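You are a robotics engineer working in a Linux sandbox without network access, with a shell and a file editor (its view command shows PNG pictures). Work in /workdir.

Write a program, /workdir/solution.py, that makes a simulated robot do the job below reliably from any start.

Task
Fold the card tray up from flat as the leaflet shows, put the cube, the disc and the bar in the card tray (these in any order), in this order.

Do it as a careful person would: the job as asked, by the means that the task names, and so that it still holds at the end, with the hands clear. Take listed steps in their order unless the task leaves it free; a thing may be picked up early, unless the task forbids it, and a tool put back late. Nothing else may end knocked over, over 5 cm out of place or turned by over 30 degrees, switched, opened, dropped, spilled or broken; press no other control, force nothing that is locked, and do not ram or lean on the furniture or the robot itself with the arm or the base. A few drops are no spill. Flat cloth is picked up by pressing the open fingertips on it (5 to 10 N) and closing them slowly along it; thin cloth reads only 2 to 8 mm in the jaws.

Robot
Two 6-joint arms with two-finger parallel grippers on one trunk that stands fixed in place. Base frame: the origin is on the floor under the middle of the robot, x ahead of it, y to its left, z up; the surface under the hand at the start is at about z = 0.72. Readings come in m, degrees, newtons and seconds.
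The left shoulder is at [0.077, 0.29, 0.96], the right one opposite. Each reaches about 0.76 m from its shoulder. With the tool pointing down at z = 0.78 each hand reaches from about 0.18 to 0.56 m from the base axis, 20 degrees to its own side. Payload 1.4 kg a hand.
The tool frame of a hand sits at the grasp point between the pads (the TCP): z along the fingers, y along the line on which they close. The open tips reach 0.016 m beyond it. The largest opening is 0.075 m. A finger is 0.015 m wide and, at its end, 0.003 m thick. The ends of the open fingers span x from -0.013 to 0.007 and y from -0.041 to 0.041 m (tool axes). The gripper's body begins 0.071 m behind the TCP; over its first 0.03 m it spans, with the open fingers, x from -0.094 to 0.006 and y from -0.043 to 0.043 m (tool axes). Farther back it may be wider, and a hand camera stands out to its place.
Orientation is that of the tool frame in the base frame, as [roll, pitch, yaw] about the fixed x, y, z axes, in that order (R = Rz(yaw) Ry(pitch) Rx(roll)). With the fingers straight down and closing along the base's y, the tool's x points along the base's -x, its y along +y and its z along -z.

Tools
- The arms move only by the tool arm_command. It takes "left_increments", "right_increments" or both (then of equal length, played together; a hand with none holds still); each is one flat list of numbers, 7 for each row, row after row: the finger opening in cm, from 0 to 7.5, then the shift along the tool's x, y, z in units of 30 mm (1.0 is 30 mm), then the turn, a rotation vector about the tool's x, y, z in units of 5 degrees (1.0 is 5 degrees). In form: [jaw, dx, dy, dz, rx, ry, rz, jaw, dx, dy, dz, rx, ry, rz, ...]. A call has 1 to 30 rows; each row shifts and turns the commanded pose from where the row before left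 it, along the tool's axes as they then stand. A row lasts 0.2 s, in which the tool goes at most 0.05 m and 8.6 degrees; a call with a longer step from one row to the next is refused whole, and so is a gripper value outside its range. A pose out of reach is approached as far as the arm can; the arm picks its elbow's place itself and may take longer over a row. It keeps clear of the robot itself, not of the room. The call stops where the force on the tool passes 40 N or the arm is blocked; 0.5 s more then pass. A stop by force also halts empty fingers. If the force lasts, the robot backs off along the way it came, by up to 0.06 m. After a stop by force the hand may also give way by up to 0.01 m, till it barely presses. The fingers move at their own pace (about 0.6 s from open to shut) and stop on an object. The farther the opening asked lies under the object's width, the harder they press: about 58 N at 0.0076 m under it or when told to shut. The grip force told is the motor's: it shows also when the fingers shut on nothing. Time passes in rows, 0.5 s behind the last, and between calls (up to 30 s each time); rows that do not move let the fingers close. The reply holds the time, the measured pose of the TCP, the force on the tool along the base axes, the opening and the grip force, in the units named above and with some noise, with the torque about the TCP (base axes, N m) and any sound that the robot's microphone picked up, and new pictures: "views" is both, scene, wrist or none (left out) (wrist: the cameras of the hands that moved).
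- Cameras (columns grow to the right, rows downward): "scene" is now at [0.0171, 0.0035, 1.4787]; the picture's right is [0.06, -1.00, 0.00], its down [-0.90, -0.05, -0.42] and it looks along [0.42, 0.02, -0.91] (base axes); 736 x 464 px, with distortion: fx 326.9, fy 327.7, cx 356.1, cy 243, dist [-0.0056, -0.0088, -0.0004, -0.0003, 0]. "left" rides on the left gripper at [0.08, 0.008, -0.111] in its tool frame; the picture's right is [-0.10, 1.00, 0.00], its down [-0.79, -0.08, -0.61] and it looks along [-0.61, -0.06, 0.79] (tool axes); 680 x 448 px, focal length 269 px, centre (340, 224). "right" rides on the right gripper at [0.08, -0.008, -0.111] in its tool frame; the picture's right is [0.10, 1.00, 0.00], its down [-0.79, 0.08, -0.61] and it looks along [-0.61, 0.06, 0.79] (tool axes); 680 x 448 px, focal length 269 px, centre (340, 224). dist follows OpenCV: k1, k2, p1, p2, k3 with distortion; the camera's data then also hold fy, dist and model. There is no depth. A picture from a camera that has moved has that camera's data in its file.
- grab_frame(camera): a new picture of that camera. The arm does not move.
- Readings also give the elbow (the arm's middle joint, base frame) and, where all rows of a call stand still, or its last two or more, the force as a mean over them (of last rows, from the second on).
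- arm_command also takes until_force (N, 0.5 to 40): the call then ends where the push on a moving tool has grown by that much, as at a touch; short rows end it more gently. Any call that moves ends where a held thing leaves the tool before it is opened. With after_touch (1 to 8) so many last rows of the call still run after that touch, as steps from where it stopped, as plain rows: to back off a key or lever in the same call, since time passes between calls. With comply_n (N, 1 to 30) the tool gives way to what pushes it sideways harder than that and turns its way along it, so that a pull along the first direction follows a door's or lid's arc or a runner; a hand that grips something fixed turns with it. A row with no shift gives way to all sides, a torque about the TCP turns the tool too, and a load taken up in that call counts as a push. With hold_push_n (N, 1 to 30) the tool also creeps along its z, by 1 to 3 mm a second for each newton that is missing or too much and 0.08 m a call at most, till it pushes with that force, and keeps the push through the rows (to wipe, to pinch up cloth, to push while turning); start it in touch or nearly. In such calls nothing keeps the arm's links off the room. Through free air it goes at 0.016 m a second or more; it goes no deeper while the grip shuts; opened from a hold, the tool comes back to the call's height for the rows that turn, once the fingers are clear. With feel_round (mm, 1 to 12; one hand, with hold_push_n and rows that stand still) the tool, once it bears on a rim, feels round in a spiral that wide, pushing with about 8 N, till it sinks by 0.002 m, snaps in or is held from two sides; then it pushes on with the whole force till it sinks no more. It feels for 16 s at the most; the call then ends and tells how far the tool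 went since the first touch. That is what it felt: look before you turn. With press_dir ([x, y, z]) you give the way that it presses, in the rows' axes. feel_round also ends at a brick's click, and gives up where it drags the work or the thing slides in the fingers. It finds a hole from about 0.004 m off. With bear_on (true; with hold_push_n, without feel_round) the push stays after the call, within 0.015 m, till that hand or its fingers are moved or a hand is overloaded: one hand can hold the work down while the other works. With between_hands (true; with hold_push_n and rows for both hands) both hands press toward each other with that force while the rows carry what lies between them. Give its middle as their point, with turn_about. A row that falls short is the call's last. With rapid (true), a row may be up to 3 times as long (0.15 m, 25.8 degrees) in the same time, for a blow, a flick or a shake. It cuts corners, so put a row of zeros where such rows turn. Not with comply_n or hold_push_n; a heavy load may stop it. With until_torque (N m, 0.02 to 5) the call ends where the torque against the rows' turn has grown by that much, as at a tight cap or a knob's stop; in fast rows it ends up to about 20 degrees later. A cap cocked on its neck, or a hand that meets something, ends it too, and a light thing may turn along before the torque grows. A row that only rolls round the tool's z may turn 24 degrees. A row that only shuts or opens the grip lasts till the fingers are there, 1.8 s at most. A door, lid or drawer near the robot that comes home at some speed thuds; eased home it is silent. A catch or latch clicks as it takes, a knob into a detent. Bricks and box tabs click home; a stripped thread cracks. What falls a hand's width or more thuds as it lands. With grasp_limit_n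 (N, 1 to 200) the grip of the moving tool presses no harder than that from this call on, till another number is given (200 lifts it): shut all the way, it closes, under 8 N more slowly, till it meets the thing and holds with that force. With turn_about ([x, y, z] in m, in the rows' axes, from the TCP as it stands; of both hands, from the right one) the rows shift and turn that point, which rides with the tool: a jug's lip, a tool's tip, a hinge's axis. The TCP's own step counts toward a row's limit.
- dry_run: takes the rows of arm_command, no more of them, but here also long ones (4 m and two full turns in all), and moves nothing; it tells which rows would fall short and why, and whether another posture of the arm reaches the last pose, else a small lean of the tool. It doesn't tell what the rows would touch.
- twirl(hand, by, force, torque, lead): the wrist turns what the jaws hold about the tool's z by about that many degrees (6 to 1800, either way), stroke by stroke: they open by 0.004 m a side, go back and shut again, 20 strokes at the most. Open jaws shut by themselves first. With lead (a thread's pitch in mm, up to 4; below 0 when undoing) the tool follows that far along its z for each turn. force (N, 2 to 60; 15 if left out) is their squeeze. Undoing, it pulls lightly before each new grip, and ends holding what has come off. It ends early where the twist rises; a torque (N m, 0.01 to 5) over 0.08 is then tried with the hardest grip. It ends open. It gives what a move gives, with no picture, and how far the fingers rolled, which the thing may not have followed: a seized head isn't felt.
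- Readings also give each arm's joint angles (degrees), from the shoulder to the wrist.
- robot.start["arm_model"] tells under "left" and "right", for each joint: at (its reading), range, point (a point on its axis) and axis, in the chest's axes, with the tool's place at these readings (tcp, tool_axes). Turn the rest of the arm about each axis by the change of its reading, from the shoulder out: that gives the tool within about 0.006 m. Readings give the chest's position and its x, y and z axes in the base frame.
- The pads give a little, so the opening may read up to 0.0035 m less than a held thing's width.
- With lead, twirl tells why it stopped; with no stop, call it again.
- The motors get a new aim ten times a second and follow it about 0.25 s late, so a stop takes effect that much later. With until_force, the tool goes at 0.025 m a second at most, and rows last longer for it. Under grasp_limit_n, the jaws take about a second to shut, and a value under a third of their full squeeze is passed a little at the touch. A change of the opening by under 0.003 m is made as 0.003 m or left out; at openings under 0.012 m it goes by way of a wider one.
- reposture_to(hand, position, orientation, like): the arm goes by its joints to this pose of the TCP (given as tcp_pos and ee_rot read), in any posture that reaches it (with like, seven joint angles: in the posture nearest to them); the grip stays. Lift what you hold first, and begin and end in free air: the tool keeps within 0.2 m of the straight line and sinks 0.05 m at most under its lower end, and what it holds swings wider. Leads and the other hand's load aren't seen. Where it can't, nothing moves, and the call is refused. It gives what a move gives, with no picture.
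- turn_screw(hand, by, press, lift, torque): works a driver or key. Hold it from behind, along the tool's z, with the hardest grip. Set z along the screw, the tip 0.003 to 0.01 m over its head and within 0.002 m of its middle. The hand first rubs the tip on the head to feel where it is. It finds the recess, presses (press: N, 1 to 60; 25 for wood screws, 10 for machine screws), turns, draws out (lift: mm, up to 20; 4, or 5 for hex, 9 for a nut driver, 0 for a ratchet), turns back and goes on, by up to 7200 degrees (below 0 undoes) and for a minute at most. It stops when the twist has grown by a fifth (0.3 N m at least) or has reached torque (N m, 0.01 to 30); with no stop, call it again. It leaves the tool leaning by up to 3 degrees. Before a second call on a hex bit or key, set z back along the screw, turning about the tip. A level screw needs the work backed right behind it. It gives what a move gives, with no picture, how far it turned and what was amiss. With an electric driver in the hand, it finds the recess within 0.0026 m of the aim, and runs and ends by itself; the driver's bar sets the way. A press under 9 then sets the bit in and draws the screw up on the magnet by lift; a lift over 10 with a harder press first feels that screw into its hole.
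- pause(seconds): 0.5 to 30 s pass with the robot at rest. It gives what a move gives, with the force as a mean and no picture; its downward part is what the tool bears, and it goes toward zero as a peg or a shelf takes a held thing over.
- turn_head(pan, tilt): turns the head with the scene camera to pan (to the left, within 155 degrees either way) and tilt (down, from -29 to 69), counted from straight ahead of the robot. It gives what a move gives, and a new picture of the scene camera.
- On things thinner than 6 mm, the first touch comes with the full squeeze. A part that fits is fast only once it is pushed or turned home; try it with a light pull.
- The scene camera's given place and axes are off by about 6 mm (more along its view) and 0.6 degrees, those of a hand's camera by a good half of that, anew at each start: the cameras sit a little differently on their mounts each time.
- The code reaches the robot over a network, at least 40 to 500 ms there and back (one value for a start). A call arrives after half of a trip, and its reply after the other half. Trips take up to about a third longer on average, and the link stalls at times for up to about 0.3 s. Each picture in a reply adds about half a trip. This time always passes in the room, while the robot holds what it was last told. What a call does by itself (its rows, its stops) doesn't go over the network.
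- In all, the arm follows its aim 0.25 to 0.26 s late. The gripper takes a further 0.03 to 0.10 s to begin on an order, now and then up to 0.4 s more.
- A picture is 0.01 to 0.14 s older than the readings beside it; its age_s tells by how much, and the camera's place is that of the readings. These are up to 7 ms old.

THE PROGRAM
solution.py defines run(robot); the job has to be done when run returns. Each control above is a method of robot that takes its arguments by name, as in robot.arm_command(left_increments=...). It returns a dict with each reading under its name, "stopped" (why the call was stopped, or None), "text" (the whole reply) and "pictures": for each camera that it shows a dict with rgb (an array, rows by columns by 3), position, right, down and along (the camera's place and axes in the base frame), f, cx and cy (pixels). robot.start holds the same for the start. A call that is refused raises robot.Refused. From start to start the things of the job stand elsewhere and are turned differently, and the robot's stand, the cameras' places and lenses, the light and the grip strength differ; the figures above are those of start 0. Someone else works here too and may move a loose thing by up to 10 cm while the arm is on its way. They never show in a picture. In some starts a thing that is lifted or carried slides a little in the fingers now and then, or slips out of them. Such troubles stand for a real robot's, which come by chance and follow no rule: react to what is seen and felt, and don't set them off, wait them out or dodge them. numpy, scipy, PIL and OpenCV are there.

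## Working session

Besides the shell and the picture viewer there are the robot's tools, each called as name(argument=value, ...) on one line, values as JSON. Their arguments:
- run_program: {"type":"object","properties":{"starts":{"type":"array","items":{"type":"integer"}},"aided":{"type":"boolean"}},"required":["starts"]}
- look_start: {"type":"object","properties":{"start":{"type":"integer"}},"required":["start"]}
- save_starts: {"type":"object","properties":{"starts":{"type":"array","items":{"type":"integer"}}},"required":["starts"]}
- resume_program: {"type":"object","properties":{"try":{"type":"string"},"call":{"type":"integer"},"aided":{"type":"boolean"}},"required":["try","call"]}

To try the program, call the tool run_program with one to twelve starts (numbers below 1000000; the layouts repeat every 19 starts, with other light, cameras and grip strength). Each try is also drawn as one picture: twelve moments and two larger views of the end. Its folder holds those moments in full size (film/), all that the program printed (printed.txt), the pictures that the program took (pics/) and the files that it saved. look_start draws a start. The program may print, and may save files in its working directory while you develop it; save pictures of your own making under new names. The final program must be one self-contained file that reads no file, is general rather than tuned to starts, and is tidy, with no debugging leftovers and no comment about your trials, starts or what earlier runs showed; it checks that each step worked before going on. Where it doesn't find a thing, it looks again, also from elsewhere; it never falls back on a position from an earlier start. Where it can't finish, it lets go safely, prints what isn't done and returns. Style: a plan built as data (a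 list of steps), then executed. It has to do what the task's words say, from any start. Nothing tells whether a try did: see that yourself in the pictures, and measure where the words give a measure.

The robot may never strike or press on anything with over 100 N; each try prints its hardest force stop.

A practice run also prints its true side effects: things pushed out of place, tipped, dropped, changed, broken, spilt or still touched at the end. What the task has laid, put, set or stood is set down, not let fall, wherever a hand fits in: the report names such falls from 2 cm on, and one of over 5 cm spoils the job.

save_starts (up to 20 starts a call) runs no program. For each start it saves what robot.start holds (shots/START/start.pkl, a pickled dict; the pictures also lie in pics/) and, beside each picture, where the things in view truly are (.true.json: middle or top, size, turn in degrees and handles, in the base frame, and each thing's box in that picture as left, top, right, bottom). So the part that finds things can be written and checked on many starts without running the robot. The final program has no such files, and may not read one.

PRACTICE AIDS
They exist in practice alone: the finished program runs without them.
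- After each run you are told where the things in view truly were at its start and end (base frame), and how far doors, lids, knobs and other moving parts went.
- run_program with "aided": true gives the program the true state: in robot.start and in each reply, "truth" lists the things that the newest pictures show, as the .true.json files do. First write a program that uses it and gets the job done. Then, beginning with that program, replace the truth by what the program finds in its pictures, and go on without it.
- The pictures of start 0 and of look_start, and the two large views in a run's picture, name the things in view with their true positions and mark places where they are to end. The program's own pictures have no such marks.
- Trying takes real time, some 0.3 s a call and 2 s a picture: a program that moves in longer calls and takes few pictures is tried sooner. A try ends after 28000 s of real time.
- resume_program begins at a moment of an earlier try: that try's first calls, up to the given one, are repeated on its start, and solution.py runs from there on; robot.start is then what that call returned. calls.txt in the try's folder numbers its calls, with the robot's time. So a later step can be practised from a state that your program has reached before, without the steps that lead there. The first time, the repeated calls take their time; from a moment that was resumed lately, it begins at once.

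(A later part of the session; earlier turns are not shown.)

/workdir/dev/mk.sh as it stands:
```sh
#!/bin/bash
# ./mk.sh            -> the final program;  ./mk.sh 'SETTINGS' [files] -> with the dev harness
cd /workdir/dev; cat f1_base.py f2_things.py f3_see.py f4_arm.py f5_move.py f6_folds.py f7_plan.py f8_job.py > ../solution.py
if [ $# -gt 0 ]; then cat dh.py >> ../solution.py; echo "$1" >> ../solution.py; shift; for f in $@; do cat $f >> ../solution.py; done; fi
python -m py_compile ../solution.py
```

```bash
cd /workdir/dev; cat f5_move.py f6_folds.py f7_plan.py
```

```text
# ---------------------------------------------------------------------------------------------------- moving

FIRM = 200                                          # the grip without a limit
STIFFNESS = 2.2                                     # N for each mm that a hand is aimed below what it bears on


@dataclass
class Stop:
    """A waypoint in a thing's frame."""
    place: tuple                # of the point between the fingertips
    R: np.ndarray               # the tool's axes
    gap: float                  # the opening, in mm
    finger: int = 0             # with 1 or -1, place is that of the fingertip on this side
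    pace: float = 22            # mm for each row on the way here; a degree counts as 3 mm
    rest: int = 0               # rows that stand still here
    grip: float = 0             # the fingers shut with this force; gap is then only what is expected
    squeeze: float = 0          # or they close in steps until they press with this force, and then stay as they are
    press: float = 0            # the hand bears down with this force
    wait: float = 0             # seconds to stay here
    until_click: bool = False   # left out once the tabs have clicked

    def tcp(self):
        return self.place - self.R @ (TIP * 1000 + (0, self.finger * (self.gap / 2 + 1), 0))

    def moved(self, shift, R):
        return replace(self, place=R @ self.place + shift, R=R @ self.R)


def placed(stops, frame):
    """The TCP's places and axes in the world at these stops; for an array of frames, a row of them for each."""
    return frame.world([stop.tcp() for stop in stops]), frame.R[..., None, :, :] @ np.array([stop.R for stop in stops])


class Hands:
    """Moves the arms, one at a time, and takes pictures."""

    def __init__(self, robot):
        self.robot, self.heard, self.mover = robot, [], None
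        self.arms = [Arm(robot.start, hand) for hand in HANDS]
        self.cameras = {'scene': Head(), **dict(zip(HANDS, self.arms))}

    def other(self, arm):
        return self.arms[arm is self.arms[0]]

    def call(self, control, **arguments):
        try:
            reply = getattr(self.robot, control)(**arguments)
        except self.robot.Refused as refusal:
            raise Trouble(str(refusal))
        if 'left_tcp_pos' in reply:
            for arm in self.arms:
                arm.read(reply)
        self.heard += ['click'] * reply['text'].count('click')
        return reply

    def view(self, camera):
        """A new picture, without what the arms hide."""
        view = self.cameras[camera].view(self.call('grab_frame', camera=camera)['pictures'][camera])
        view.hide_shelf()
        for arm in self.arms:
            view.hide(arm.balls(arm.q, arm.width), RADII + 0.003)
        return view

    def play(self, arm, rows, limit=FIRM, **options):
        """Plays rows of six joint aims and an opening. Fingers that are not told to grip may lose touch on the way."""
        self.mover = arm
        while len(rows):
            chunk, rows = rows[:30], rows[30:]
            p, R = arm.chain.forward(np.vstack([arm.aim, chunk[:, :6]]))[:2]
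            back = R[:-1].swapaxes(1, 2)
            steps = np.column_stack([chunk[:, 6] / 10, apply(back, np.diff(p, axis=0)) / 0.03, rotvec(back @ R[1:]) / 5])
            options[f'{arm.hand}_increments'] = steps.round(6).ravel().tolist()
            reply, other = self.call('arm_command', grasp_limit_n=limit, **options), self.other(arm)
            arm.aim, arm.jaw, bearing = chunk[-1, :6], chunk[-1, 6], other.aim
            for halted in self.arms if reply['stopped'] else [arm] if 'out of reach' in reply['text'] else []:
                halted.aim = halted.q
            slipped = re.search(r'row (\d+).*left the tool', reply['stopped'] or '')
            if slipped and arm.jaw:
                self.play(other, np.array([[*bearing, other.jaw]]))
                self.mover, rows = arm, np.vstack([chunk[int(slipped[1]) - 1:], rows])
            elif arm.aim is arm.q:
                raise Trouble(f'the {arm.hand} arm was held up: {reply["stopped"] or "out of reach"}')

    def line(self, arm, start, p, R, stop):
        """The rows from an earlier row straight to a pose of the TCP."""
        (p0, R0), jaw = arm.true(np.array(start[:6]))[:2], start[6] or stop.gap
        turning = rotvec(R @ R0.T)
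        count = int(1 + max(1000 * norm(p - p0), 3 * norm(turning)) / stop.pace)
        share = np.minimum(np.arange(1, count + stop.rest + 1) / count, 1)[:, None]
        q, spare = arm.solve(p0 + share * (p - p0), Rotation.from_rotvec(share * turning, degrees=True).as_matrix() @ R0)
        if spare.min() < -3:
            raise Trouble(f'the {arm.hand} hand cannot reach')
        return np.hstack([q, (jaw + share * (stop.gap - jaw) * (not stop.squeeze)) * (not stop.grip)])

    def follow(self, arm, frame, stops):
        """Goes from stop to stop in straight lines, in as few calls as their grips, presses and waits allow."""
        rows, sink = [], 0.0
        for before, stop, following, p, R in zip(stops[:1] + stops, stops, stops[1:] + [None], *placed(stops, frame)):
            if stop.until_click and len(self.heard) > 1:
                continue
            rows.append(self.line(arm, rows[-1][-1] if rows else [*arm.aim, arm.jaw], p - UP * sink * (stop.press > 0), R, stop))
            if following is None or stop.press or stop.wait or (stop.grip or FIRM) != (following.grip or FIRM):
                self.play(arm, np.concatenate(rows), stop.grip or FIRM)
                rows = []
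            for _ in range(5 if stop.press else 0):
                if abs(stop.press - arm.push) > 3:
                    sink += np.clip((stop.press - arm.push) / STIFFNESS, -5, 5) / 1000
                    self.play(arm, self.line(arm, [*arm.aim, arm.jaw], p - UP * sink, R, replace(stop, rest=0)), stop.grip or FIRM)
            while stop.squeeze > before.squeeze and arm.jaw > stop.gap + (2 if arm.grip > stop.squeeze else -4):
                self.play(arm, np.array([[*arm.aim, arm.jaw - 3.2]]))
            if stop.wait:
                self.call('pause', seconds=stop.wait)

    def travel(self, arm, goal, jaw, boxes):
        """Goes by the joints to an aim, by way of another where something is in the way."""
        other = self.other(arm)
        room = partial(arm.room, jaw=max(jaw, arm.width), boxes=boxes, others=other.balls(other.q, other.width))
        share = np.linspace(0, 1, 16)[:, None]
        wanted = np.minimum(20, np.concatenate([room(arm.aim) - 2 + 40 * share, room(goal) - 2 + 40 * share[::-1]])[:, 0])
        detours = np.random.default_rng(0).normal(size=(400, 6)) * np.linspace(0, 1, 400)[:, None] * (30, 30, 30, 30, 15, 40)
        for via in (arm.aim + goal) / 2 + detours:
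            way = np.concatenate([arm.aim + share * (via - arm.aim), via + share * (goal - via)])
            if arm.spare(via) > min(3, arm.spare(arm.aim)) and np.all(room(way) >= wanted):
                break
        else:
            raise Trouble(f'the {arm.hand} arm finds no free way')
        p, R = arm.chain.forward(way)[:2]
        lengths = np.maximum(norm(np.diff(p, axis=0)) / 0.035, norm(rotvec(R[:-1].swapaxes(1, 2) @ R[1:])) / 7.5)
        marks = np.cumsum(np.r_[0, lengths + 1e-9])
        steps = np.r_[np.linspace(0, marks[-1], int(marks[-1]) + 2)[1:], marks[-1], marks[-1]]
        self.play(arm, np.column_stack([*[np.interp(steps, marks, joint) for joint in way.T], np.full(len(steps), jaw)]))
        if norm(arm.true(arm.q)[0] - arm.true(goal)[0]) > 0.025:
            arm.aim = arm.q
            raise Trouble(f'the {arm.hand} arm did not get there')

    def withdraw(self, arm):
        """Sets down what a hand may hold, opens it a little and draws it back out of the work."""
        here, R = arm.tip(arm.q)
        if arm.jaw == 0 and arm.width > 1.5:
            with suppress(Trouble):
                down = self.line(arm, [*arm.aim, 0], here * (1, 1, 0) + UP * TABLE - R @ TIP, R, Stop(here, R, 0, pace=4, grip=FIRM))
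                self.play(arm, down, until_force=8)
            here, R = arm.tip(arm.q)
        loose = Stop(WORLD.local(here), R, np.clip(arm.width + 14, 30, OPEN), rest=4)
        self.follow(arm, WORLD, [loose])
        for way in (-R[:, 2], UP, unit(UP - R[:, 2] + unit(arm.chain.foot - here))) if loose.place[2] < 120 else ():
            with suppress(Trouble):
                return self.follow(arm, WORLD, [replace(loose, place=loose.place + way * (130 - loose.place[2]), pace=12, rest=0)])


# ---------------------------------------------------------------------------------------------------- the folds
# Each fold is a list of stops in the tray's frame; those at an end are written for the end at +x.
# A crease springs back to about 0.6 of the angle that it is held at, so each is taken well past square.

SQUARE = 82                                         # a wall that rests at this angle is creased enough


def on_wall(side, x, radius, angle):
    return np.array([x, side * (SIDE + radius * cos(angle)), CARD / 2 + radius * sin(angle)])


def along_wall(side, angle, axes):
    """The tool's axes with the fingers parallel to a long wall at this angle."""
    return rx(side * (angle - 90)) @ axes


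def pinch_stops(side, x, y, axes):
    """Makes stops for the inner fingertip at a place on the base, with the hand rolled inward."""
    inner = -side * int(np.sign(axes[1, 1]))
    return lambda z, roll, gap, **more: Stop((x, side * y, z), rx(side * roll) @ axes, gap, inner, **more)


def pry(side, angle, x, axes):
    """Pins the base with one fingertip, pinches the wall's edge with the other and rolls the hand."""
    at, near = (pinch_stops(side, x, SIDE - y, axes) for y in (11, 8))
    wide, sure = WALL * cos(angle + 2) + 16, np.interp(angle, (3, 11), (15, 27))
    rolls = [*np.linspace(-3, sure, 2 + int(sure / 10)), sure + 4, sure + 8]
    return [at(85, -3, wide), at(9, -3, wide, pace=14, rest=1), at(-3, -3, wide, pace=3, press=25),
            *[near(-3, roll, wide - 10, pace=7, press=25, squeeze=10, wait=12 * (roll >= sure)) for roll in rolls],
            near(1, rolls[-1], 72, rest=3), at(15, rolls[-1], 72), at(85, 0, 72)]


def erect(side, angle, x, axes):
    """Slides a finger under the pried wall, grips its faces and turns it over."""
    first, outer = np.clip(angle + 35, 59, 85), side * int(np.sign(axes[1, 1]))
    under = np.maximum(on_wall(side, x, 25, angle) + (0, side * 21 * sin(first), 1.5 - 21 * cos(first)), (-np.inf, -np.inf, 3))
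    beside, R = under + (0, side * 10, 0), along_wall(side, first, axes)

    def at(radius, angle, gap=CARD, **more):
        return Stop(on_wall(side, x, radius, angle), along_wall(side, angle, axes), gap, **more)

    return [Stop(beside - 95 * R[:, 2], R, 40, outer), Stop(beside, R, 40, outer, pace=12), Stop(under, R, 20, outer, pace=4, rest=1),
            at(25, first, grip=FIRM, pace=4, rest=3),
            *[at(26, a, grip=FIRM, pace=15, wait=15 * (a == 122)) for a in (90, 106, 122, 98, 74)],
            at(26, 74, 40, rest=3), at(90, 74, 40)]


def take_wall(side, angle, x, axes):
    """The stops above a standing wall, around it and gripping it."""
    around = Stop(on_wall(side, x, 26, angle), along_wall(side, angle, axes), 36, pace=12, rest=1)
    return replace(around, place=on_wall(side, x, 95, angle), pace=22, rest=0), around, replace(around, gap=CARD, grip=FIRM, rest=4)


def crease(side, angle, x, axes, angles=(98, 114, 130, 146, 126, 106)):
    """Grips the standing wall and holds it far over for a while."""
    def at(radius, angle, gap=CARD, **more):
        return Stop(on_wall(side, x, radius, angle), along_wall(side, angle, axes), gap, **more)

    return [*take_wall(side, angle, x, axes), *[at(23, a, grip=FIRM, pace=15, wait=30 * (a > 140)) for a in (*angles, 87)],
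            at(24, 87, 40, rest=3), at(90, 87, 40)]


def straighten(side, angle, x, axes):
    """Brings back a creased wall that has been pushed outward."""
    return crease(side, angle, x, axes, (96, 96))


def pitch(side, angle, x, axes):
    """Stands the tray on its end panel, which bends that panel's crease, and sets it down again."""
    (above, around, gripping), hinge = take_wall(side, angle, x, axes), np.array([END_CREASES['outer'], 0, 0])
    tipped = [replace(gripping.moved(hinge - ry(b) @ hinge + UP * b / 40, ry(b)), rest=b in (0, 68)) for b in (17, 34, 51, 68, 51, 34, 17, 0)]
    return [above, around, gripping, *tipped, replace(around, rest=3), above]


def swing_ear(side, wall, angle, heading, tilt):
    """Grips an ear lightly and swings it in about its crease."""
    radius = 44 if heading else 38

    def at(angle, gap=CARD, z=28, lean=88, **more):
        upright = rx(side * (lean - 90))
        place = upright @ (radius * cos(angle), -side * radius * sin(angle), z) + (EAR, side * SIDE, CARD / 2)
        return Stop(place, upright @ tool(heading - side * max(angle, 8), tilt), gap, **more)

    return [at(angle, 36, 100, wall), at(angle, 36, lean=wall, pace=12, rest=1), at(max(angle, 8), grip=12, pace=5, rest=4),
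            *[at(a, grip=12, pace=19, wait=30 * (a == 152)) for a in (*range(32, 153, 24), 132, 112, 90) if a > angle],
            at(90, 30, rest=3), at(90, 30, 100)]


def roll_over(angles, heading, tilt):
    """Raises the end panel, rolls it over the ears with the leading finger and pinches its tabs into their slots."""
    lead, outer = int(sin(heading)), angles[0]

    def at(x, z, roll, gap, finger=lead, **more):
        return Stop((x, -5 * lead, z), ry(roll) @ tool(heading, tilt), gap, finger, **more)

    if sum(angles[1:]) < 45:
        behind = 116 + 112 * cos(outer)
        stops = [at(behind, 130, 20, 12), at(behind, 111 * sin(outer) - 30, 20, 12, pace=15)]
        stops += [at(102 + 109 * cos(a), 111 * sin(a) - np.interp(a, (30, 90), (30, 20)), 20, 12, pace=9) for a in np.linspace(outer, 90, 5)]
        stops += [at(92, 91, 20, 40, pace=6), at(83, 89, 20, 40, pace=5), at(75, 84, 20, 40, pace=5), at(69, 77, 20, 40, pace=5),
                  at(66, 68, 20, 46, pace=5), at(65, 59, 20, 48, pace=5)]
    else:                                           # it has sprung back: the other finger raises it, and the top is creased anew
        behind = 112 + 53 * cos(outer)
        stops = [at(behind, 110, 34, 60, -lead), at(behind, 42 * sin(outer), 34, 60, -lead, pace=12)]
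        stops += [at(97 + 48 * cos(a), 3 + 44 * sin(a), 34, 60, -lead, pace=7) for a in np.linspace(outer, 90, 4)]
        stops += [at(97, 54, 34, 15, -lead, pace=4, rest=2), at(97, 36, 34, 15, -lead, pace=3, rest=2, wait=5),
                  at(97, 46, 34, 15, -lead, pace=4), at(97, 40, 25, 44, -lead, pace=4)]
    stops += [at(64, 50, 15, 47, pace=7), at(66, 41, 10, 44, pace=7), at(68, 24, 4, 38, pace=5), at(68, 9, 0, 34, pace=5, rest=1),
              at(95, 13, 0, 9, 0, grip=35, pace=2.2, rest=3, wait=10)]
    for gap in (7.8, 7, 8.4, 6, 7.5):               # a light pinch holds the tabs over their slots and draws them down
        stops += [at(95, 18, 0, 14, 0, rest=4, until_click=True), at(95, 18, 0, gap, 0, rest=4, until_click=True),
                  at(95, 5, 0, gap, 0, pace=1.3, rest=1, wait=1, until_click=True)]
    return stops + [at(95, 10, 0, 35, 0, rest=4), at(95, 85, 0, 35, 0), *lock(heading, tilt)[1:]]


def lock(heading, tilt, x=94):
    """Presses on the rolled end until its tabs click home."""
    at = partial(Stop, R=tool(heading, tilt), gap=0, grip=FIRM)
    y = -3 * sin(heading)
    return [at((x, y, 100)), at((x, y, 72), rest=4), at((x, y, 46), pace=4, rest=2, press=27), at((x, y, 100))]


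def hold(x, heading, tilt):
    """Holds the tray down with open fingers."""
    at = partial(Stop, R=tool(heading, tilt), gap=40)
    return [at((x, 0, 130)), at((x, 0, 12), pace=15, rest=1), at((x, 0, -3), pace=3, press=22)]


@dataclass
class Work:
    """A piece of work on the tray, with the ways to do it in the order of preference."""
    folds: list                 # lists of stops for the working hand
    outcomes: list              # the angles that it may leave; first the wanted ones
    holds: tuple = ((),)        # lists of stops for the other hand, if that has to hold the tray
    mark: tuple = None          # what it is to prove: that a wall is square or that an end is locked


def at_end(end, ways):
    return [[stop.moved(0, rz(90 - 90 * end)) for stop in stops] for stops in ways]


def stances(tilts, xs=(0, 30, -30, 60, -60)):
    return [(x, tool(heading, tilt)) for tilt, x, heading in product(tilts, xs, (180, 0))]


def between(tray, crease, wanted):
    return [{crease: angle} for angle in np.linspace(wanted, tray.angles[crease], 2 + int(abs(wanted - tray.angles[crease]) / 25))]


def wall_work(tray, side):
    angle, square = tray.angles['wall', side], straighten if ('square', side) in tray.marks else crease
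    fold, result = (pry, angle + 13) if angle < 21 else (erect, 72) if angle < 57 else (square, 87)
    folds = [fold(side, angle, *stance) for stance in stances((5, 13, 21, 29))]
    return Work(folds, between(tray, ('wall', side), result), mark=('square', side))


def ear_work(tray, end, side):
    ear = ('ear', end, side)
    folds = [swing_ear(side * end, tray.angles['wall', side], min(tray.angles[ear], 60), heading, tilt)
             for tilt, heading in product((10, 18, 26), (180, 0))]
    holds = [hold(-132, heading, tilt) for tilt, heading in product((24, 34), (40, -40, 10, -10, 70, -70))]
    return Work(at_end(end, folds), between(tray, ear, 90), at_end(end, holds))


def pitch_work(tray, end):
    folds = [pitch(side * end, tray.angles['wall', side], x, tool(heading, lean * cos(heading)))
             for lean, x, side, heading in product((20, 32, 44), (60, 40), SIGNS, (180, 0))]
    return Work(at_end(end, folds), between(tray, ('outer', end), 31))


def end_work(tray, end):
    creases = [(name, end) for name in END_CREASES]
    folds = [roll_over([tray.angles[c] for c in creases], heading, tilt) for tilt, heading in product((12, 20, 28), (90, -90))]
    holds = [hold(-55, heading, tilt) for tilt, heading in product((29, 22), (20, -20, 0, 40, -40))]
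    outcomes = [dict(zip(creases, angles)) for angles in ((90, 90, 90), (52, 56, 37), (50, 3, 3), (31, 0, 0))]
    return Work(at_end(end, folds), outcomes, at_end(end, holds), ('locked', end))


# Each stage gives the works of its kind that can come next; it is done when there are none.

def wall_stage(tray, least):
    sides = [side for side in SIGNS if tray.angles['wall', side] < least]
    urgent = [side for side in sides if 4 < tray.angles['wall', side] < 57] or [side for side in sides if ('square', side) not in tray.marks]
    return [wall_work(tray, side) for side in urgent or sides]


def ear_stage(tray):
    return [ear_work(tray, end, side) for end, side in product(SIGNS, SIGNS)
            if tray.angles['ear', end, side] < 74 and ('locked', end) not in tray.marks and tray.angles['top', end] < 30]


def end_stage(tray):
    ends = [end for end in SIGNS if ('locked', end) not in tray.marks]
    return (wall_stage(tray, 79) or ear_stage(tray) or [end_work(tray, end) for end in ends if tray.angles['outer', end] > 20]
            or [pitch_work(tray, end) for end in ends])


STAGES = {'stand the long walls up': partial(wall_stage, least=57), 'crease the long walls square': partial(wall_stage, least=SQUARE),
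          'swing the ears in': ear_stage, 'roll the ends over and lock their tabs': end_stage}


def ahead(stage, tray):
    """The works that are left from a stage on, if each turns out as wanted."""
    stages = list(STAGES.values())
    for stage in stages[stages.index(stage):]:
        while works := stage(tray):
            yield works[0]
            tray = tray.changed(0, works[0].outcomes[0])
            tray = tray.marked(works[0].mark) if min(works[0].outcomes[0].values()) > SQUARE else tray


# ---------------------------------------------------------------------------------------------------- the grips
# A grip is three stops in a thing's frame: above it, around or just over it, and holding it.

def pressing(place, R, gap):
    """A hold by friction, to slide a thing along."""
    touching = Stop(place, R, gap, pace=4, grip=FIRM * (gap == 0))
    return (replace(touching, place=place + UP * 70, pace=22), replace(touching, place=place + UP * 8, pace=12, rest=1),
            replace(touching, place=place - UP * 3, press=11))


def tray_grips(tray):
    walls = [(side, tray.angles['wall', side]) for side in SIGNS if tray.angles['wall', side] > 50]
    return ([take_wall(*wall, *stance) for stance in stances((10, 22, 34), (0, 35, -35)) for wall in walls]
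            or [pressing(np.array([x, 0, CARD]), tool(heading, tilt), 70)
                for tilt, x, heading in product((5, 20), (0, 40, -40), range(0, 360, 45))])


def part_grips(part):
    grips, askew = [], [0] if isinstance(part, Disc) else [0, 15, -15]
    for tilt, off, heading in product((0, 12, 24, 34, 44, 51), askew, range(0, 360, max(part.period, 30))):
        R = tool(heading + off, tilt)
        around = Stop(R @ (5, 0, 7) * (1, 1, 0) + UP * (part.size[2] / 3 - 0.5), R, part.size[1] + 22, pace=10, rest=1)
        grips.append((replace(around, place=around.place + UP * 65, pace=22, rest=0), around,
                      replace(around, gap=part.size[1], grip=FIRM, rest=5)))
    return grips


def part_drags(part):
    return [pressing(UP * part.size[2], tool(heading, tilt) @ rz(spin), 0)
            for (tilt, spin), heading in product(((40, 0), (55, 0), (66, 50), (66, -50)), range(0, 360, 15))]


def carry(grip, start, goal, lift):
    """The stops, in the world's frame, that take a thing from one pose to another."""
    above, around, holding = grip
    poses = np.linspace(start, goal, 2 + int(max(norm(goal[:2] - start[:2]) / 0.04, abs(goal[2] - start[2]) / 20)))

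    def at(stop, pose, z=0, **more):
        return replace(stop.moved((*pose[:2] * 1000, z), rz(pose[2])), **more)

    return [*[at(stop, start) for stop in grip], *[at(holding, pose, lift, pace=13 if lift else 7, rest=0) for pose in poses],
            at(holding, goal, lift / 5, pace=13, rest=0), at(holding, goal, pace=4, rest=1), at(around, goal, rest=3), at(above, goal)]


# ---------------------------------------------------------------------------------------------------- planning

FOOTPRINT = np.concatenate([cuboid(98, 62, 0), cuboid(145, 40, 0)])      # what of the tray has to lie on the table
TRAY_PLACES = grid(np.arange(0.31, 0.52, 0.02), np.arange(-0.24, 0.07, 0.02), np.arange(-180, 180, 10))
# Where a hand's camera may look from: the hand's heading off the arm's, its tilt and roll, and the distance.
GAZES = grid(np.arange(-100, 101, 20), np.arange(-10, 51, 10), (-20, 0, 20), (0.22, 0.28))
SIGHT = unit(np.array([-0.4, 0, 0.92]))             # a line of sight past the fingertips, in tool axes


def boxes_of(things):
    return [box for thing in things for box in thing.boxes()]


def clear(points, boxes, least):
    """For rows of points, whether each row keeps so many mm from all boxes."""
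    return np.all([box.distance(points).min(-1) > least / 1000 for box in boxes], 0)


def able(arm, stops, poses, boxes, least):
    """The joint aims for stops on a thing at each of its poses, and whether they all have reach and room to spare."""
    q, spare = arm.solve(*placed(stops, Frame(poses)))
    ok = spare.min(1) > least
    ok[ok] = arm.room(q[ok], np.array([stop.gap for stop in stops]), boxes).min(1) > least
    return q, ok


def choose(arms, work, poses, boxes, least):
    """For each pose of the tray, the first way to do the work there: the numbers of fold, arm and hold, or -1."""
    choice, holds = np.full((len(poses), 3), -1), {}
    for (i, fold), (k, arm) in product(enumerate(work.folds), enumerate(arms)):
        left = np.flatnonzero(choice[:, 0] < 0)
        q, ok = able(arm, fold, poses[left], boxes, least)
        for j, held in enumerate(work.holds if ok.any() else []):
            both = ok & (choice[left, 0] < 0)
            if held:
                if (k, j) not in holds:
                    holds[k, j] = able(arms[1 - k], held, poses, boxes, least)
                both &= holds[k, j][1][left]
                others = arms[1 - k].balls(holds[k, j][0][left[both], -1:], held[-1].gap)
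                both[both] = arm.room(q[both], np.array([stop.gap for stop in fold]), [], others).min(1) > 0
            choice[left[both]] = i, k, j
    return choice


def find_carry(arms, thing, grips, goals, costs, boxes, lifts):
    """The cheapest way to take the thing to one of the goals: the arm, grip, goal and lift, or None."""
    start, offers = thing.frame.pose, []
    goals = np.column_stack([goals[:, :2], start[2] + wrap(goals[:, 2] - start[2])])
    costs = costs + norm(goals[:, :2] - start[:2]) * 2 + np.abs(goals[:, 2] - start[2]) / 150
    for (rank, grip), arm in product(enumerate(grips), arms):
        if able(arm, grip, start[None], boxes, 3)[1][0]:
            fits = np.flatnonzero(able(arm, grip, goals, boxes, 3)[1])
            offers += [(costs[k] + rank / len(grips), arm, grip, goals[k]) for k in fits[np.argsort(costs[fits])[:40]]]
    cloud = thing.cloud()
    for _, arm, grip, goal in sorted(offers, key=lambda offer: offer[0])[:400]:
        for lift in [0] if grip[2].press else lifts:
            swept = Frame(np.linspace(start, goal, 16)).world(cloud + UP * max(lift - thing.droop, 0))
            if clear(swept[2:], boxes + [SHELF], 6).all() and able(arm, carry(grip, start, goal, lift), WORLD.pose[None], boxes, 2)[1][0]:
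                return arm, grip, goal, lift


def find_move(arms, thing, grips, goals, costs, stations, boxes, lifts, drags=()):
    """A carry to one of the goals, or else to a station from which another grip leads on."""
    direct = find_carry(arms, thing, grips, goals, costs, boxes, lifts)
    if direct:
        return direct
    onward = np.full(len(stations), np.inf)
    for (rank, grip), arm in product(enumerate(grips), arms):
        if able(arm, grip, goals, boxes, 3)[1].any():
            left = np.flatnonzero(np.isinf(onward))
            onward[left[able(arm, grip, stations[left], boxes, 10)[1]]] = 2 * rank / len(grips)
    useful = np.isfinite(onward) & (norm((stations - thing.frame.pose) * (1, 1, 0.002)) > 0.04)
    return (find_carry(arms, thing, grips, stations[useful], onward[useful], boxes, (25, *lifts))
            or find_carry(arms, thing, drags, stations[useful], onward[useful], boxes, lifts))


def viewpoints(arm, points, boxes):
    """Joint aims from which the hand's camera looks at these points, the camera's places and the shares in view."""
    turned, tilt, roll, distance = GAZES.T
    target = points.mean(0)
    R = tool(atan2(*(target - arm.chain.foot)[1::-1]) + turned, tilt, roll)
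    eyes = target - R @ SIGHT * distance[:, None]
    q, spare = arm.solve(eyes - R @ arm.lens[0], R)
    right, down, along = np.moveaxis((points - eyes[:, None]) @ (R @ arm.lens[1]), -1, 0)
    seen = ((np.abs(right) < 1.2 * along) & (down > -0.8 * along) & (down < 0.15 * along)).mean(1)
    ok = (spare > 8) & (arm.room(q, OPEN, boxes) > 30)
    return q[ok], eyes[ok], seen[ok]
```

```bash
cd /workdir/dev; cat f8_job.py dh.py
```

```text
# ---------------------------------------------------------------------------------------------------- the job

HEAD_POSES = ((-12, 58), (-22, 64), (0, 52))        # pan and tilt
SLOTS = {Bar: (0,), Cube: (52, -52), Disc: (52, -52)}       # where along the tray each part may go


class Job:
    """What is known of the things on the table, and the actions that change them."""

    def __init__(self, robot):
        self.hands = Hands(robot)
        self.arms = self.hands.arms[::-1]
        self.table = self.tray = self.leaflet = None
        self.parts, self.placed, self.clicks = {}, set(), defaultdict(list)
        self.calibrated, self.head_poses = False, cycle(HEAD_POSES)

    def around(self, *apart):
        """The boxes that hold the things on the table, apart from those named."""
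        return boxes_of(thing for thing in (self.leaflet, self.tray, *self.parts.values()) if thing and thing not in apart)

    def away(self):
        return [arm for arm in self.arms if norm(arm.aim - PARKED[arm.hand]) > 0.1]

    def park(self, busy=None):
        for arm in sorted(set(self.away()) - {busy}, key=lambda arm: -arm.tip(arm.q)[0][2]):
            self.hands.travel(arm, PARKED[arm.hand], OPEN, self.around())

    def let_go(self):
        for arm in sorted(self.away(), key=lambda arm: arm is not self.hands.mover):
            with suppress(Trouble):
                self.hands.withdraw(arm)

    # ------------------------------------------------------------------------------------------------ looking

    def survey(self):
        """Finds the table, the flat blank, the leaflet and the parts."""
        for arm in self.away():
            self.hands.travel(arm, np.r_[arm.aim[0], PARKED[arm.hand][1:]], OPEN, [])
        self.park()
        self.hands.call('turn_head', **dict(zip(('pan', 'tilt'), next(self.head_poses))))
        scene = self.hands.view('scene')
        self.table = table_top(scene)
        middle = self.table.points().mean(0)[:2]
        self.leaflet = locate(scene, scene.paper(), Leaflet((*middle, -135)), 0.35, np.arange(-60, 61, 5))[0]
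        blank, quality = fit_tray([scene], Tray((*middle, -135)), [{}], 0.35, np.arange(-88, 90, 4))
        if quality < 0.45:
            raise Trouble('the blank is not to be seen')
        self.tray = blank
        self.find_parts(scene)

    def find_parts(self, view, kinds=PARTS):
        """Notes where the view shows these parts on the table."""
        free = cv2.erode(view.outline(self.table)[0], np.ones((3, 3))) * view.without(boxes_of([self.leaflet, self.tray]))
        for kind in set(kinds) - self.placed:
            part, score = locate(view, view.part(kind) * free, kind((*self.table.points().mean(0)[:2], 0)), 0.45,
                                 np.arange(0, kind.period, 15))
            if score > 0.42:
                self.parts[kind] = part

    def calibrate(self):
        """Shows the blank to each hand's camera from many sides, and fits the errors of the arms and cameras to it."""
        shots, tips = [(self.hands.cameras['scene'], self.hands.view('scene'), self.tray)], []
        for arm in self.arms:
            aims, _, seen = viewpoints(arm, self.tray.points(), self.around())
            aims, picks, points = aims[seen > 0.6 * seen.max(initial=0)], [PARKED[arm.hand]], []
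            for _ in range(min(8, len(aims))):
                picks.append(aims[norm((aims[:, None] - picks) * (2, 1, 1, 1, 1, 0.5)).min(1).argmax()])
            for aim in sorted(picks[1:], key=lambda aim: aim[5]):
                self.hands.travel(arm, aim, OPEN, self.around())
                view = self.hands.view(arm.hand)
                shots.append((arm, view, locate(view, view.card(), self.tray, 0.05, np.arange(-12, 13, 4))[0]))
                points.append([fingertip(view.light, guess) for guess in arm.fingertips(view, arm.errors)])
            points = [pair for pair in points if all(point is not None for point in pair)]
            tips += [(arm, view, np.median(points, 0))] if points else []
            self.park()
        before = self.tray
        self.look()
        if norm(self.tray.points() - before.points()).max() > 0.005:
            raise Trouble('the blank was moved meanwhile')
        for reach in (14, 5):
            edges = [(carrier, view, trace(view, blank, reach)) for carrier, view, blank in shots]
            self.tray, misses = calibrate([edge for edge in edges if len(edge[2][0]) > 20], tips, self.tray)
            for carrier, view, _ in shots:
                view.pos, view.R = carrier.camera(view, carrier.errors)
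            shots = [(carrier, view, self.tray) for carrier, view, _ in shots]
        if len(misses) < 9 or np.median(misses) > 1:
            raise Trouble('the pictures of the blank do not agree')
        self.calibrated, self.table = True, table_top(shots[0][1])
        self.leaflet = climb(fitness(shots[0][1], shots[0][1].paper(), self.leaflet), self.leaflet)
        self.find_parts(shots[0][1])

    def gaze(self, arm, points, frame=None):
        """A list with a hand camera's view of the points, if the arm can get one; with a frame, from over its x axis."""
        aims, eyes, seen = viewpoints(arm, points, self.around())
        if not len(aims):
            return []
        aside = np.abs(frame.local(eyes)[:, 1]) / 200 if frame else norm(eyes - points.mean(0))
        self.hands.travel(arm, aims[np.argmax(seen - aside - norm(aims - arm.aim) / 1000)], OPEN, self.around())
        return [self.hands.view(arm.hand)]

    def look(self, arms=(), outcomes=({},)):
        """Measures the tray's place and creases anew, in views of these hands' cameras and of the scene camera."""
        corners = np.concatenate([np.arange(len(Tray.FLAT)), *[CARRIED[crease] for crease in outcomes[0]] * 3])
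        views = []
        for arms, span, turn in ((arms, 0.05, 15), ((), 0.25, 88), (self.arms, 0.25, 88)):
            for arm in arms:
                views += self.gaze(arm, self.tray.points()[corners], self.tray.frame)
                self.park()
            self.park()
            scene = self.hands.view('scene')
            tray, quality = fit_tray(views + [scene], self.tray, outcomes, span, np.arange(-turn, turn + 1, 5))
            if quality > 0.5:
                self.tray = tray.marked(*[('square', side) for side in SIGNS if tray.angles['wall', side] > SQUARE],
                                        *[('locked', end) for end in SIGNS
                                          if tray.angles['outer', end] > 75 and len(self.clicks['locked', end]) > 1])
                return self.find_parts(scene)
        raise Trouble('the tray is not to be seen')

    def seek(self, kind):
        """Searches the table for a part, with the scene camera turned anew and then with the hands' cameras."""
        self.hands.call('turn_head', **dict(zip(('pan', 'tilt'), next(self.head_poses))))
        self.find_parts(self.hands.view('scene'))
        middle = self.table.points().mean(0)
        for arm, corner in product(self.arms[::-1], (middle, *self.table.points()[::len(self.table.points()) // 5 or 1])):
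            if kind in self.parts:
                break
            for view in self.gaze(arm, (corner + middle) / 2 + cuboid(0.1, 0.1, 0)):
                self.find_parts(view, [kind])
            self.park()

    def spot(self, view, part):
        """The part as a hand's camera shows it near its expected place, or None."""
        seen, score = locate(view, view.part(part), part, 0.04, np.arange(-part.period / 2, part.period / 2, 7.5))
        return (seen.changed(UP * (part.frame.yaw - seen.frame.yaw)) if isinstance(part, Disc) else seen) if score > 0.42 else None

    def inside(self, part):
        return bool(part) and np.all(np.abs(self.tray.frame.local(part.frame.origin)[:2]) < (76, 48))

    def approach(self, arm, stop, thing):
        """Brings a hand to its first stop over a thing."""
        self.hands.travel(arm, arm.solve(*placed([stop], thing.frame))[0][0], 0 if stop.grip else stop.gap, self.around())

    def check_tray(self, arm):
        """Makes sure, from the hand that is about to touch it, that the tray is still in its place."""
        view = self.hands.view(arm.hand)
        moved = climb(fitness(view, view.card(), self.tray), self.tray, sizes=(16, 8, 4))
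        if norm(moved.frame.origin - self.tray.frame.origin) > 0.014 or abs(moved.frame.yaw - self.tray.frame.yaw) > 8:
            raise Trouble('the tray is not where it was')

    # ------------------------------------------------------------------------------------------------ working

    @contextmanager
    def watching(self, arms, outcomes=({},)):
        """Looks at the tray after an action, also if that was broken off."""
        try:
            yield
        except Trouble:
            self.let_go()
            self.park()
            self.look(arms, outcomes)
            raise
        self.look(arms, outcomes)

    def fold(self, stage):
        """Does one of the stage's works, or else moves the tray to where that can be done."""
        boxes, here = self.around(self.tray), self.tray.frame.pose[None]
        offers = [(*choose(self.arms, work, here, boxes, 3)[0], work) for work in stage(self.tray)]
        offers = [offer for offer in offers if offer[0] >= 0]
        if not offers:
            return self.move_tray(ahead(stage, self.tray))
        fold, k, held, work = min(offers, key=lambda offer: offer[0])
        arm, holder, stops, holding = self.arms[k], self.arms[1 - k], work.folds[fold], work.holds[held]
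        self.hands.heard = self.clicks[work.mark]
        self.tray.marks -= {work.mark}
        with self.watching([arm], work.outcomes):
            for n, (mover, way) in enumerate([(holder, holding), (arm, stops)][not holding:]):
                self.approach(mover, way[0], self.tray)
                if n == 0:
                    self.check_tray(mover)
                self.hands.follow(mover, self.tray.frame, way[1:])
            if holding:
                self.hands.follow(holder, self.tray.frame, holding[:1])
                self.hands.travel(holder, PARKED[holder.hand], OPEN, self.around())

    def move_tray(self, works):
        """Moves the tray to where as many as may be of the coming works can be done."""
        boxes, frames = self.around(self.tray), Frame(TRAY_PLACES)
        free = (self.table.inside(frames.world(FOOTPRINT)).min(1) > 0) & clear(frames.world(self.tray.cloud()), boxes, 15)
        stations, stages = TRAY_PLACES[free], []
        goals, costs = stations, np.zeros(len(stations))
        for work in works:
            choice = choose(self.arms, work, goals, boxes, 10)[:, 0]
            if not np.any(choice >= 0):
                break
            goals, costs = goals[choice >= 0], (costs + choice / len(work.folds))[choice >= 0]
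            stages.append((goals, costs))
        grips = tray_grips(self.tray)
        for goals, costs in stages[::-1]:
            move = find_move(self.arms, self.tray, grips, goals, costs, stations, boxes, (40, 75))
            if move:
                break
        else:
            raise Trouble('there is no room to go on')
        arm, grip, goal, lift = move
        with self.watching([arm]):
            self.approach(arm, grip[0], self.tray)
            self.check_tray(arm)
            self.hands.follow(arm, WORLD, carry(grip, self.tray.frame.pose, goal, lift)[1:])
            self.tray = self.tray.changed(goal - self.tray.frame.pose)

    def plan_part(self, part):
        """A move of the part into the tray, or to where it is better reached."""
        boxes, cloud = self.around(part, self.tray) + self.tray.boxes()[1:], part.cloud()
        yaws = [yaw for yaw in range(0, 360, 15) if np.abs(cloud @ rz(yaw)[0]).max() < 24]
        spots = grid(SLOTS[type(part)], (0, -12, 12), yaws)
        goals = self.tray.frame.world(spots) * (1, 1, 0) + (spots + self.tray.frame.yaw) * UP
        fits, costs = clear(Frame(goals).world(cloud), boxes, 9), np.abs(spots[:, 1]) / 60
        stations = part.frame.pose + grid(*[np.arange(-0.24, 0.25, 0.03)] * 2, np.arange(-90, 91, 30))
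        points = Frame(stations).world(cloud)
        free = (self.table.inside(points).min(1) > 20) & clear(points, self.around(part), 40)
        move = find_move(self.arms, part, part_grips(part), goals[fits], costs[fits], stations[free], boxes, (68,), part_drags(part))
        if not move:
            raise Trouble(f'the {part.name} cannot be reached')
        return move

    def put(self, kind):
        """Takes a part into the tray, or a stage nearer to it."""
        if kind not in self.parts:
            self.seek(kind)
        for _ in range(3):
            if kind not in self.parts:
                raise Trouble(f'the {kind.name} is not to be seen')
            part = self.parts[kind]
            arm, grip, goal, lift = self.plan_part(part)
            self.park(arm)
            self.approach(arm, grip[0], part)
            seen = self.spot(self.hands.view(arm.hand), part)
            self.parts.pop(kind)
            self.parts |= {kind: seen} if seen else {}
            if seen and norm(seen.points() - part.points()).max() < 0.012:
                break
        else:
            raise Trouble(f'the {kind.name} does not stay in its place')
        stops = carry(grip, seen.frame.pose, goal, lift)
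        with self.watching([]):
            self.hands.follow(arm, WORLD, stops[:3])
            if lift and abs(arm.width - grip[2].gap) > 7:
                raise Trouble(f'the {kind.name} is not in the grip')
            self.hands.follow(arm, WORLD, stops[3:])
            seen = self.spot(self.hands.view(arm.hand), kind(goal))
            if self.inside(seen):
                self.parts[kind] = seen
                self.placed.add(kind)


# ---------------------------------------------------------------------------------------------------- the plan

@dataclass
class Step:
    aim: str
    done: callable              # tells of the job whether the aim is reached
    act: callable               # brings the job a move nearer to it
    moves: int                  # how many of these it may take


def folding(aim, moves):
    return Step(aim, lambda job: not STAGES[aim](job.tray), partial(Job.fold, stage=STAGES[aim]), moves)


def putting(kind):
    return Step(f'put the {kind.name} in the tray', lambda job: kind in job.placed, partial(Job.put, kind=kind), 8)


PLAN = [Step('find the blank', lambda job: job.tray, Job.survey, 4),
        Step('learn where the hands truly are', lambda job: job.calibrated, Job.calibrate, 3),
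        folding('stand the long walls up', 24),
        folding('crease the long walls square', 8),
        folding('swing the ears in', 14),
        folding('roll the ends over and lock their tabs', 16),
        *[putting(kind) for kind in PARTS]]


def carry_out(job, plan):
    """Takes the steps in order; gives those that are left undone."""
    for number, step in enumerate(plan):
        for _ in range(step.moves):
            if step.done(job):
                break
            try:
                step.act(job)
            except Trouble as trouble:
                print(f'{step.aim}: {trouble}')
                job.let_go()
                with suppress(Trouble):
                    job.park()
        if not step.done(job):
            return plan[number:]
    return []


def run(robot):
    undone = carry_out(Job(robot), PLAN)
    print('Not done: ' + '; '.join(step.aim for step in undone) if undone else 'The tray is folded and holds the three parts.')


# ======================================================================== dev harness
import pickle, time, traceback, os
np.set_printoptions(precision=1, suppress=True, linewidth=200)
RESUME, UNTIL, ACTS, VERBOSE = None, 99, 999, False
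class Halt(Exception): pass
class Spy:
    def __init__(s, robot, state):
        s.r, s.Refused, s.log = robot, robot.Refused, []
        s.start = state['start'] if state else dict(robot.start)
        s.n, s.known = (state['n'], state['known']) if state else (0, {})
        s.t = robot.start['time_s']; s.note(robot.start)
    def note(s, o):
        if o.get('pictures') and 'truth' in o: s.known.update({t['name']: t for t in o['truth']})
        s.t = o.get('time_s', s.t)
    def __getattr__(s, name):
        def f(**kw):
            if VERBOSE and name == 'arm_command': kw['views'] = VERBOSE
            o = getattr(s.r, name)(**kw); s.n += 1; s.note(o)
            s.log.append((s.n, name, kw, {k: bool(v) if k == 'pictures' else v for k, v in o.items()}))
            for line in o['text'].split('\n'):
                if not line.startswith(('left_', 'right_', 'chest', 'head', 'time', 'left joints', 'right joints', 'truth', 'stops so far')) and line.strip() not in ('', 'taken'): print(f'   [{s.n}]', line[:150])
            return o
        return f
def short(c): return c[0][0] + ''.join('+' if k > 0 else '-' for k in c[1:])
def true_angles(job):
    K = job.hands.robot.known
    if 'card tray' not in K: return {}
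    f = 1 if abs(wrap(K['card tray']['yaw'] - job.tray.frame.yaw)) < 90 else -1
    E, S = {f: 'right', -f: 'left'}, {f: 'back', -f: 'front'}
    name = lambda c: f'{S[c[1]]} wall' if c[0] == 'wall' else f'{E[c[1]]} {S[c[2]]} ear' if c[0] == 'ear' else E[c[1]] + {'outer': ' outer wall', 'top': ' wall top', 'inner': ' inner wall'}[c[0]]
    return {c: K.get('card tray ' + name(c), {'now': np.nan})['now'] for c in Tray.CREASES}
def report(job):
    if not job.tray: return ''
    K, T, t = job.hands.robot.known, true_angles(job), job.tray
    s = f'({t.frame.pose[0]:.3f},{t.frame.pose[1]:.3f},{wrap(t.frame.yaw):.0f})'
    if T: s += f" err {(t.frame.pose[:2] - K['card tray']['centre'][:2]) * 1000} {wrap(t.frame.yaw - K['card tray']['yaw'], 180):.0f}"
    old = getattr(job, 'shown', {}); job.shown = {c: (a, T.get(c, a)) for c, a in t.angles.items()}
    for c, (a, b) in reversed(job.shown.items()):
        if max(abs(a - old.get(c, (0, 0))[0]), abs(b - old.get(c, (0, 0))[1])) > 2.5: s += f' {short(c)} {a:.0f}' + (f'/{b:.0f}' if T else '')
        else: job.shown[c] = old.get(c, (0, 0))
    return s
def parts_report(job):
    K = job.hands.robot.known
    return ' '.join(f"{k.name}{'*' * (k in job.placed)} " + (f"{(p.frame.pose[:2] - K[k.name]['centre'][:2]) * 1000}{wrap(p.frame.yaw - K[k.name]['yaw'] - 90, k.period):.0f}" if k.name in K else str(p.frame.pose * (1000, 1000, 1))) for k, p in job.parts.items())
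def save_state(job):
    spy = job.hands.robot
    d = dict(start=spy.start, n=spy.n, known=spy.known, head=dict(job.hands.cameras['scene'].__dict__),
             arms=[{k: v for k, v in a.__dict__.items() if k != 'chain'} for a in job.hands.arms],
             table=job.table and job.table.points()[:, :2], tray=job.tray and (job.tray.frame.pose, job.tray.angles), marks=job.tray and job.tray.marks, leaflet=job.leaflet and job.leaflet.frame.pose,
             parts={k.name: p.frame.pose for k, p in job.parts.items()}, placed=[k.name for k in job.placed],
             rest={k: v for k, v in job.__dict__.items() if k not in ('hands', 'arms', 'table', 'tray', 'leaflet', 'parts', 'placed', 'head_poses', 'shown')})
    pickle.dump(d, open(f'state_{spy.n}.pkl', 'wb'))
def load_state(job, d):
    job.hands.cameras['scene'].__dict__.update(d['head'])
    for a, v in zip(job.hands.arms, d['arms']): a.__dict__.update(v)
    if d['tray']: job.table, job.tray, job.leaflet = Table(d['table']), Tray(*d['tray']), Leaflet(d['leaflet'])
    if d['tray']: job.tray = job.tray.marked(*d.get('marks', d['rest'].get('marks', ())))
    job.parts = {k: k(d['parts'][k.name]) for k in PARTS if k.name in d['parts']}; job.placed = {k for k in PARTS if k.name in d['placed']}
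    job.__dict__.update({k: v for k, v in d['rest'].items() if k != 'clicks' or 'marks' in d['rest'] or 'marks' in d})
def pack(view): return {k: v.astype(np.float16) if k in ('hue', 'light', 'open') else v for k, v in view.__dict__.items()}
_fit_tray, _follow, FITS, NOTES = fit_tray, Hands.follow, [], []
def fit_tray(views, tray, outcomes, span, yaws):
    out = _fit_tray(views, tray, outcomes, span, yaws); NOTES.append(f'q{out[1]:.2f}')
    pickle.dump(dict(views=[pack(v) for v in views], tray=(tray.frame.pose, tray.angles), marks=tray.marks, outcomes=outcomes, span=span, yaws=yaws,
                     out=(out[0].frame.pose, out[0].angles, out[1]), truth=JOB.tray and true_angles(JOB), known=JOB.hands.robot.known), open(f'fit_{JOB.hands.robot.n}.pkl', 'wb'))
    return out
def follow(self, arm, frame, stops):
    if len(stops) > 1:
        R = stops[0].R
        NOTES.append(f'{arm.hand[0]}{len(stops)}@{self.robot.n}')
    _follow(self, arm, frame, stops)
Hands.follow = follow
def wrapped(step):
    def act(job):
        global ACTS
        if ACTS <= 0: raise Halt
        ACTS -= 1
        try: step.act(job)
        finally:
            print(f"{job.hands.robot.n} t{job.hands.robot.t:.0f} {step.aim.split()[0]} {' '.join(NOTES)} {report(job)} {parts_report(job) if step.aim.split()[0] in ('put', 'find', 'learn') else ''}"); NOTES.clear()
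            if not job.away(): save_state(job)
    return replace(step, act=act)
def run(robot):
    global JOB
    state = RESUME and pickle.load(open('/workdir/runs/' + RESUME, 'rb'))
    if state: open('resumed.txt', 'w').write(RESUME)
    spy = Spy(robot, state); JOB = job = Job(spy)
    if state: load_state(job, state); report(job) if job.tray else 0
    try:
        if 'experiment' in globals(): return experiment(job)
        undone = carry_out(job, [wrapped(s) for s in PLAN[state['step'] if state and 'step' in state else FIRST:UNTIL]])
        print('UNDONE', [s.aim for s in undone][:1], 'clicks', {k: len(v) for k, v in job.clicks.items() if v})
    except Halt: print('halt')
    except Exception: print(traceback.format_exc()[-900:])
    finally: pickle.dump(spy.log, open('log.pkl', 'wb'))
FIRST = 0
```

```bash
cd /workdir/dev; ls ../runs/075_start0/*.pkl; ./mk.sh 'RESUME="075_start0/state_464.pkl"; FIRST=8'
```

```text
../runs/075_start0/fit_456.pkl
../runs/075_start0/fit_464.pkl
../runs/075_start0/fit_473.pkl
../runs/075_start0/fit_482.pkl
../runs/075_start0/fit_491.pkl
../runs/075_start0/fit_498.pkl
../runs/075_start0/log.pkl
../runs/075_start0/state_456.pkl
../runs/075_start0/state_464.pkl
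../runs/075_start0/state_473.pkl
../runs/075_start0/state_482.pkl
../runs/075_start0/state_491.pkl
../runs/075_start0/state_498.pkl
```

resume_program(try="075_start0", call=464, aided=true)

```text
start 0: the program ran to its end; ended at 1509 s after 8 calls; force stops 0; side effects: none; picture: runs/076_start0/film.png
truly, at the start (base frame, m): card tray middle [0.326, -0.109, 0.721], turned -165.0 degrees; cube middle [0.438, 0.164, 0.736], turned 66.0 degrees; card tray inside top [0.327, -0.113, 0.723], turned -165.0 degrees; disc middle [0.531, 0.146, 0.73], turned 163.0 degrees; bar middle [0.557, 0.08, 0.729], turned 144.0 degrees; card tray front wall middle [0.303, -0.024, 0.721], turned to 0.0 degrees (shut 90.0, open 0.0); card tray back wall middle [0.348, -0.195, 0.721], turned to 0.0 degrees (shut 90.0, open 0.0); card tray right outer wall middle [0.205, -0.141, 0.721], turned to 0.0 degrees (shut 90.0, open 0.0); card tray left outer wall middle [0.446, -0.077, 0.721], turned to 0.0 degrees (shut 90.0, open 0.0); card tray right front ear middle [0.185, -0.057, 0.721], turned to 0.0 degrees (shut 90.0, open 0.0); card tray left front ear middle [0.421, 0.006, 0.721], turned to 0.0 degrees (shut 90.0, open 0.0); card tray right wall top middle [0.176, -0.149, 0.721], turned to 0.0 degrees (shut 90.0, open 0.0); card tray left wall top middle [0.475, -0.07, 0.721], turned to 0.0 degrees (shut 90.0, open 0.0); card tray right back ear middle [0.23, -0.225, 0.721], turned to 0.0 degrees (shut 90.0, open 0.0); card tray left back ear middle [0.466, -0.162, 0.721], turned to 0.0 degrees (shut 90.0, open 0.0); card tray right inner wall middle [0.147, -0.157, 0.721], turned to 0.0 degrees (shut 90.0, open 0.0)
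truly, at the end (base frame, m): card tray middle [0.334, -0.12, 0.721], turned 92.0 degrees; cube middle [0.331, -0.07, 0.739], turned 77.0 degrees; card tray inside top [0.33, -0.12, 0.723], turned 92.0 degrees; disc middle [0.333, -0.168, 0.733], turned 164.0 degrees; bar middle [0.335, -0.12, 0.732], turned 92.0 degrees; card tray left wall top middle [0.337, -0.215, 0.774], turned to 92.5 degrees (shut 90.0, open 0.0); black hose plug middle [0.174, -0.518, 0.727], turned 45.0 degrees; card tray left back ear middle [0.303, -0.216, 0.747], turned to 89.5 degrees (shut 90.0, open 0.0); black air hose middle [0.076, -0.421, 0.724]; card tray left outer wall middle [0.337, -0.218, 0.748], turned to 89.5 degrees (shut 90.0, open 0.0); card tray left inner wall middle [0.337, -0.211, 0.748], turned to 86.8 degrees (shut 90.0, open 0.0); red hose plug middle [0.148, -0.558, 0.727], turned 45.0 degrees; card tray left front ear middle [0.372, -0.214, 0.747], turned to 89.5 degrees (shut 90.0, open 0.0); red air hose middle [0.043, -0.453, 0.724]; yellow hose plug middle [0.115, -0.592, 0.727], turned 45.0 degrees; card tray back wall middle [0.273, -0.122, 0.748], turned to 89.4 degrees (shut 90.0, open 0.0)
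truly, parts that move: card tray front wall turns from 90 (shut) to 0 (open) degrees: 0 at the start, 0 to 89.2 on the way, 89.2 at the end; card tray back wall turns from 90 (shut) to 0 (open) degrees: 0 at the start, 0 to 89.4 on the way, 89.4 at the end; card tray right outer wall turns from 90 (shut) to 0 (open) degrees: 0 at the start, 0 to 89.5 on the way, 89.5 at the end; card tray left outer wall turns from 90 (shut) to 0 (open) degrees: 0 at the start, 0 to 89.5 on the way, 89.5 at the end; card tray right front ear turns from 90 (shut) to 0 (open) degrees: 0 at the start, 0 to 0 on the way, 0 at the end; card tray left front ear turns from 90 (shut) to 0 (open) degrees: 0 at the start, 0 to 89.5 on the way, 89.5 at the end; card tray right wall top turns from 90 (shut) to 0 (open) degrees: 0 at the start, 0 to 85 on the way, 85 at the end; card tray left wall top turns from 90 (shut) to 0 (open) degrees: 0 at the start, 0 to 92.5 on the way, 92.5 at the end
472 t1509 put l3@466 l15@467 q1.00 (0.333,-0.119,92) err [-0.6  1.4] -0 bar* [-4.1  1.4]-0 cube* [ -3.6 -10.4]-0 disc* [-2.6 -4.3]3
UNDONE [] clicks {('locked', 1): 2, ('locked', -1): 2}
```

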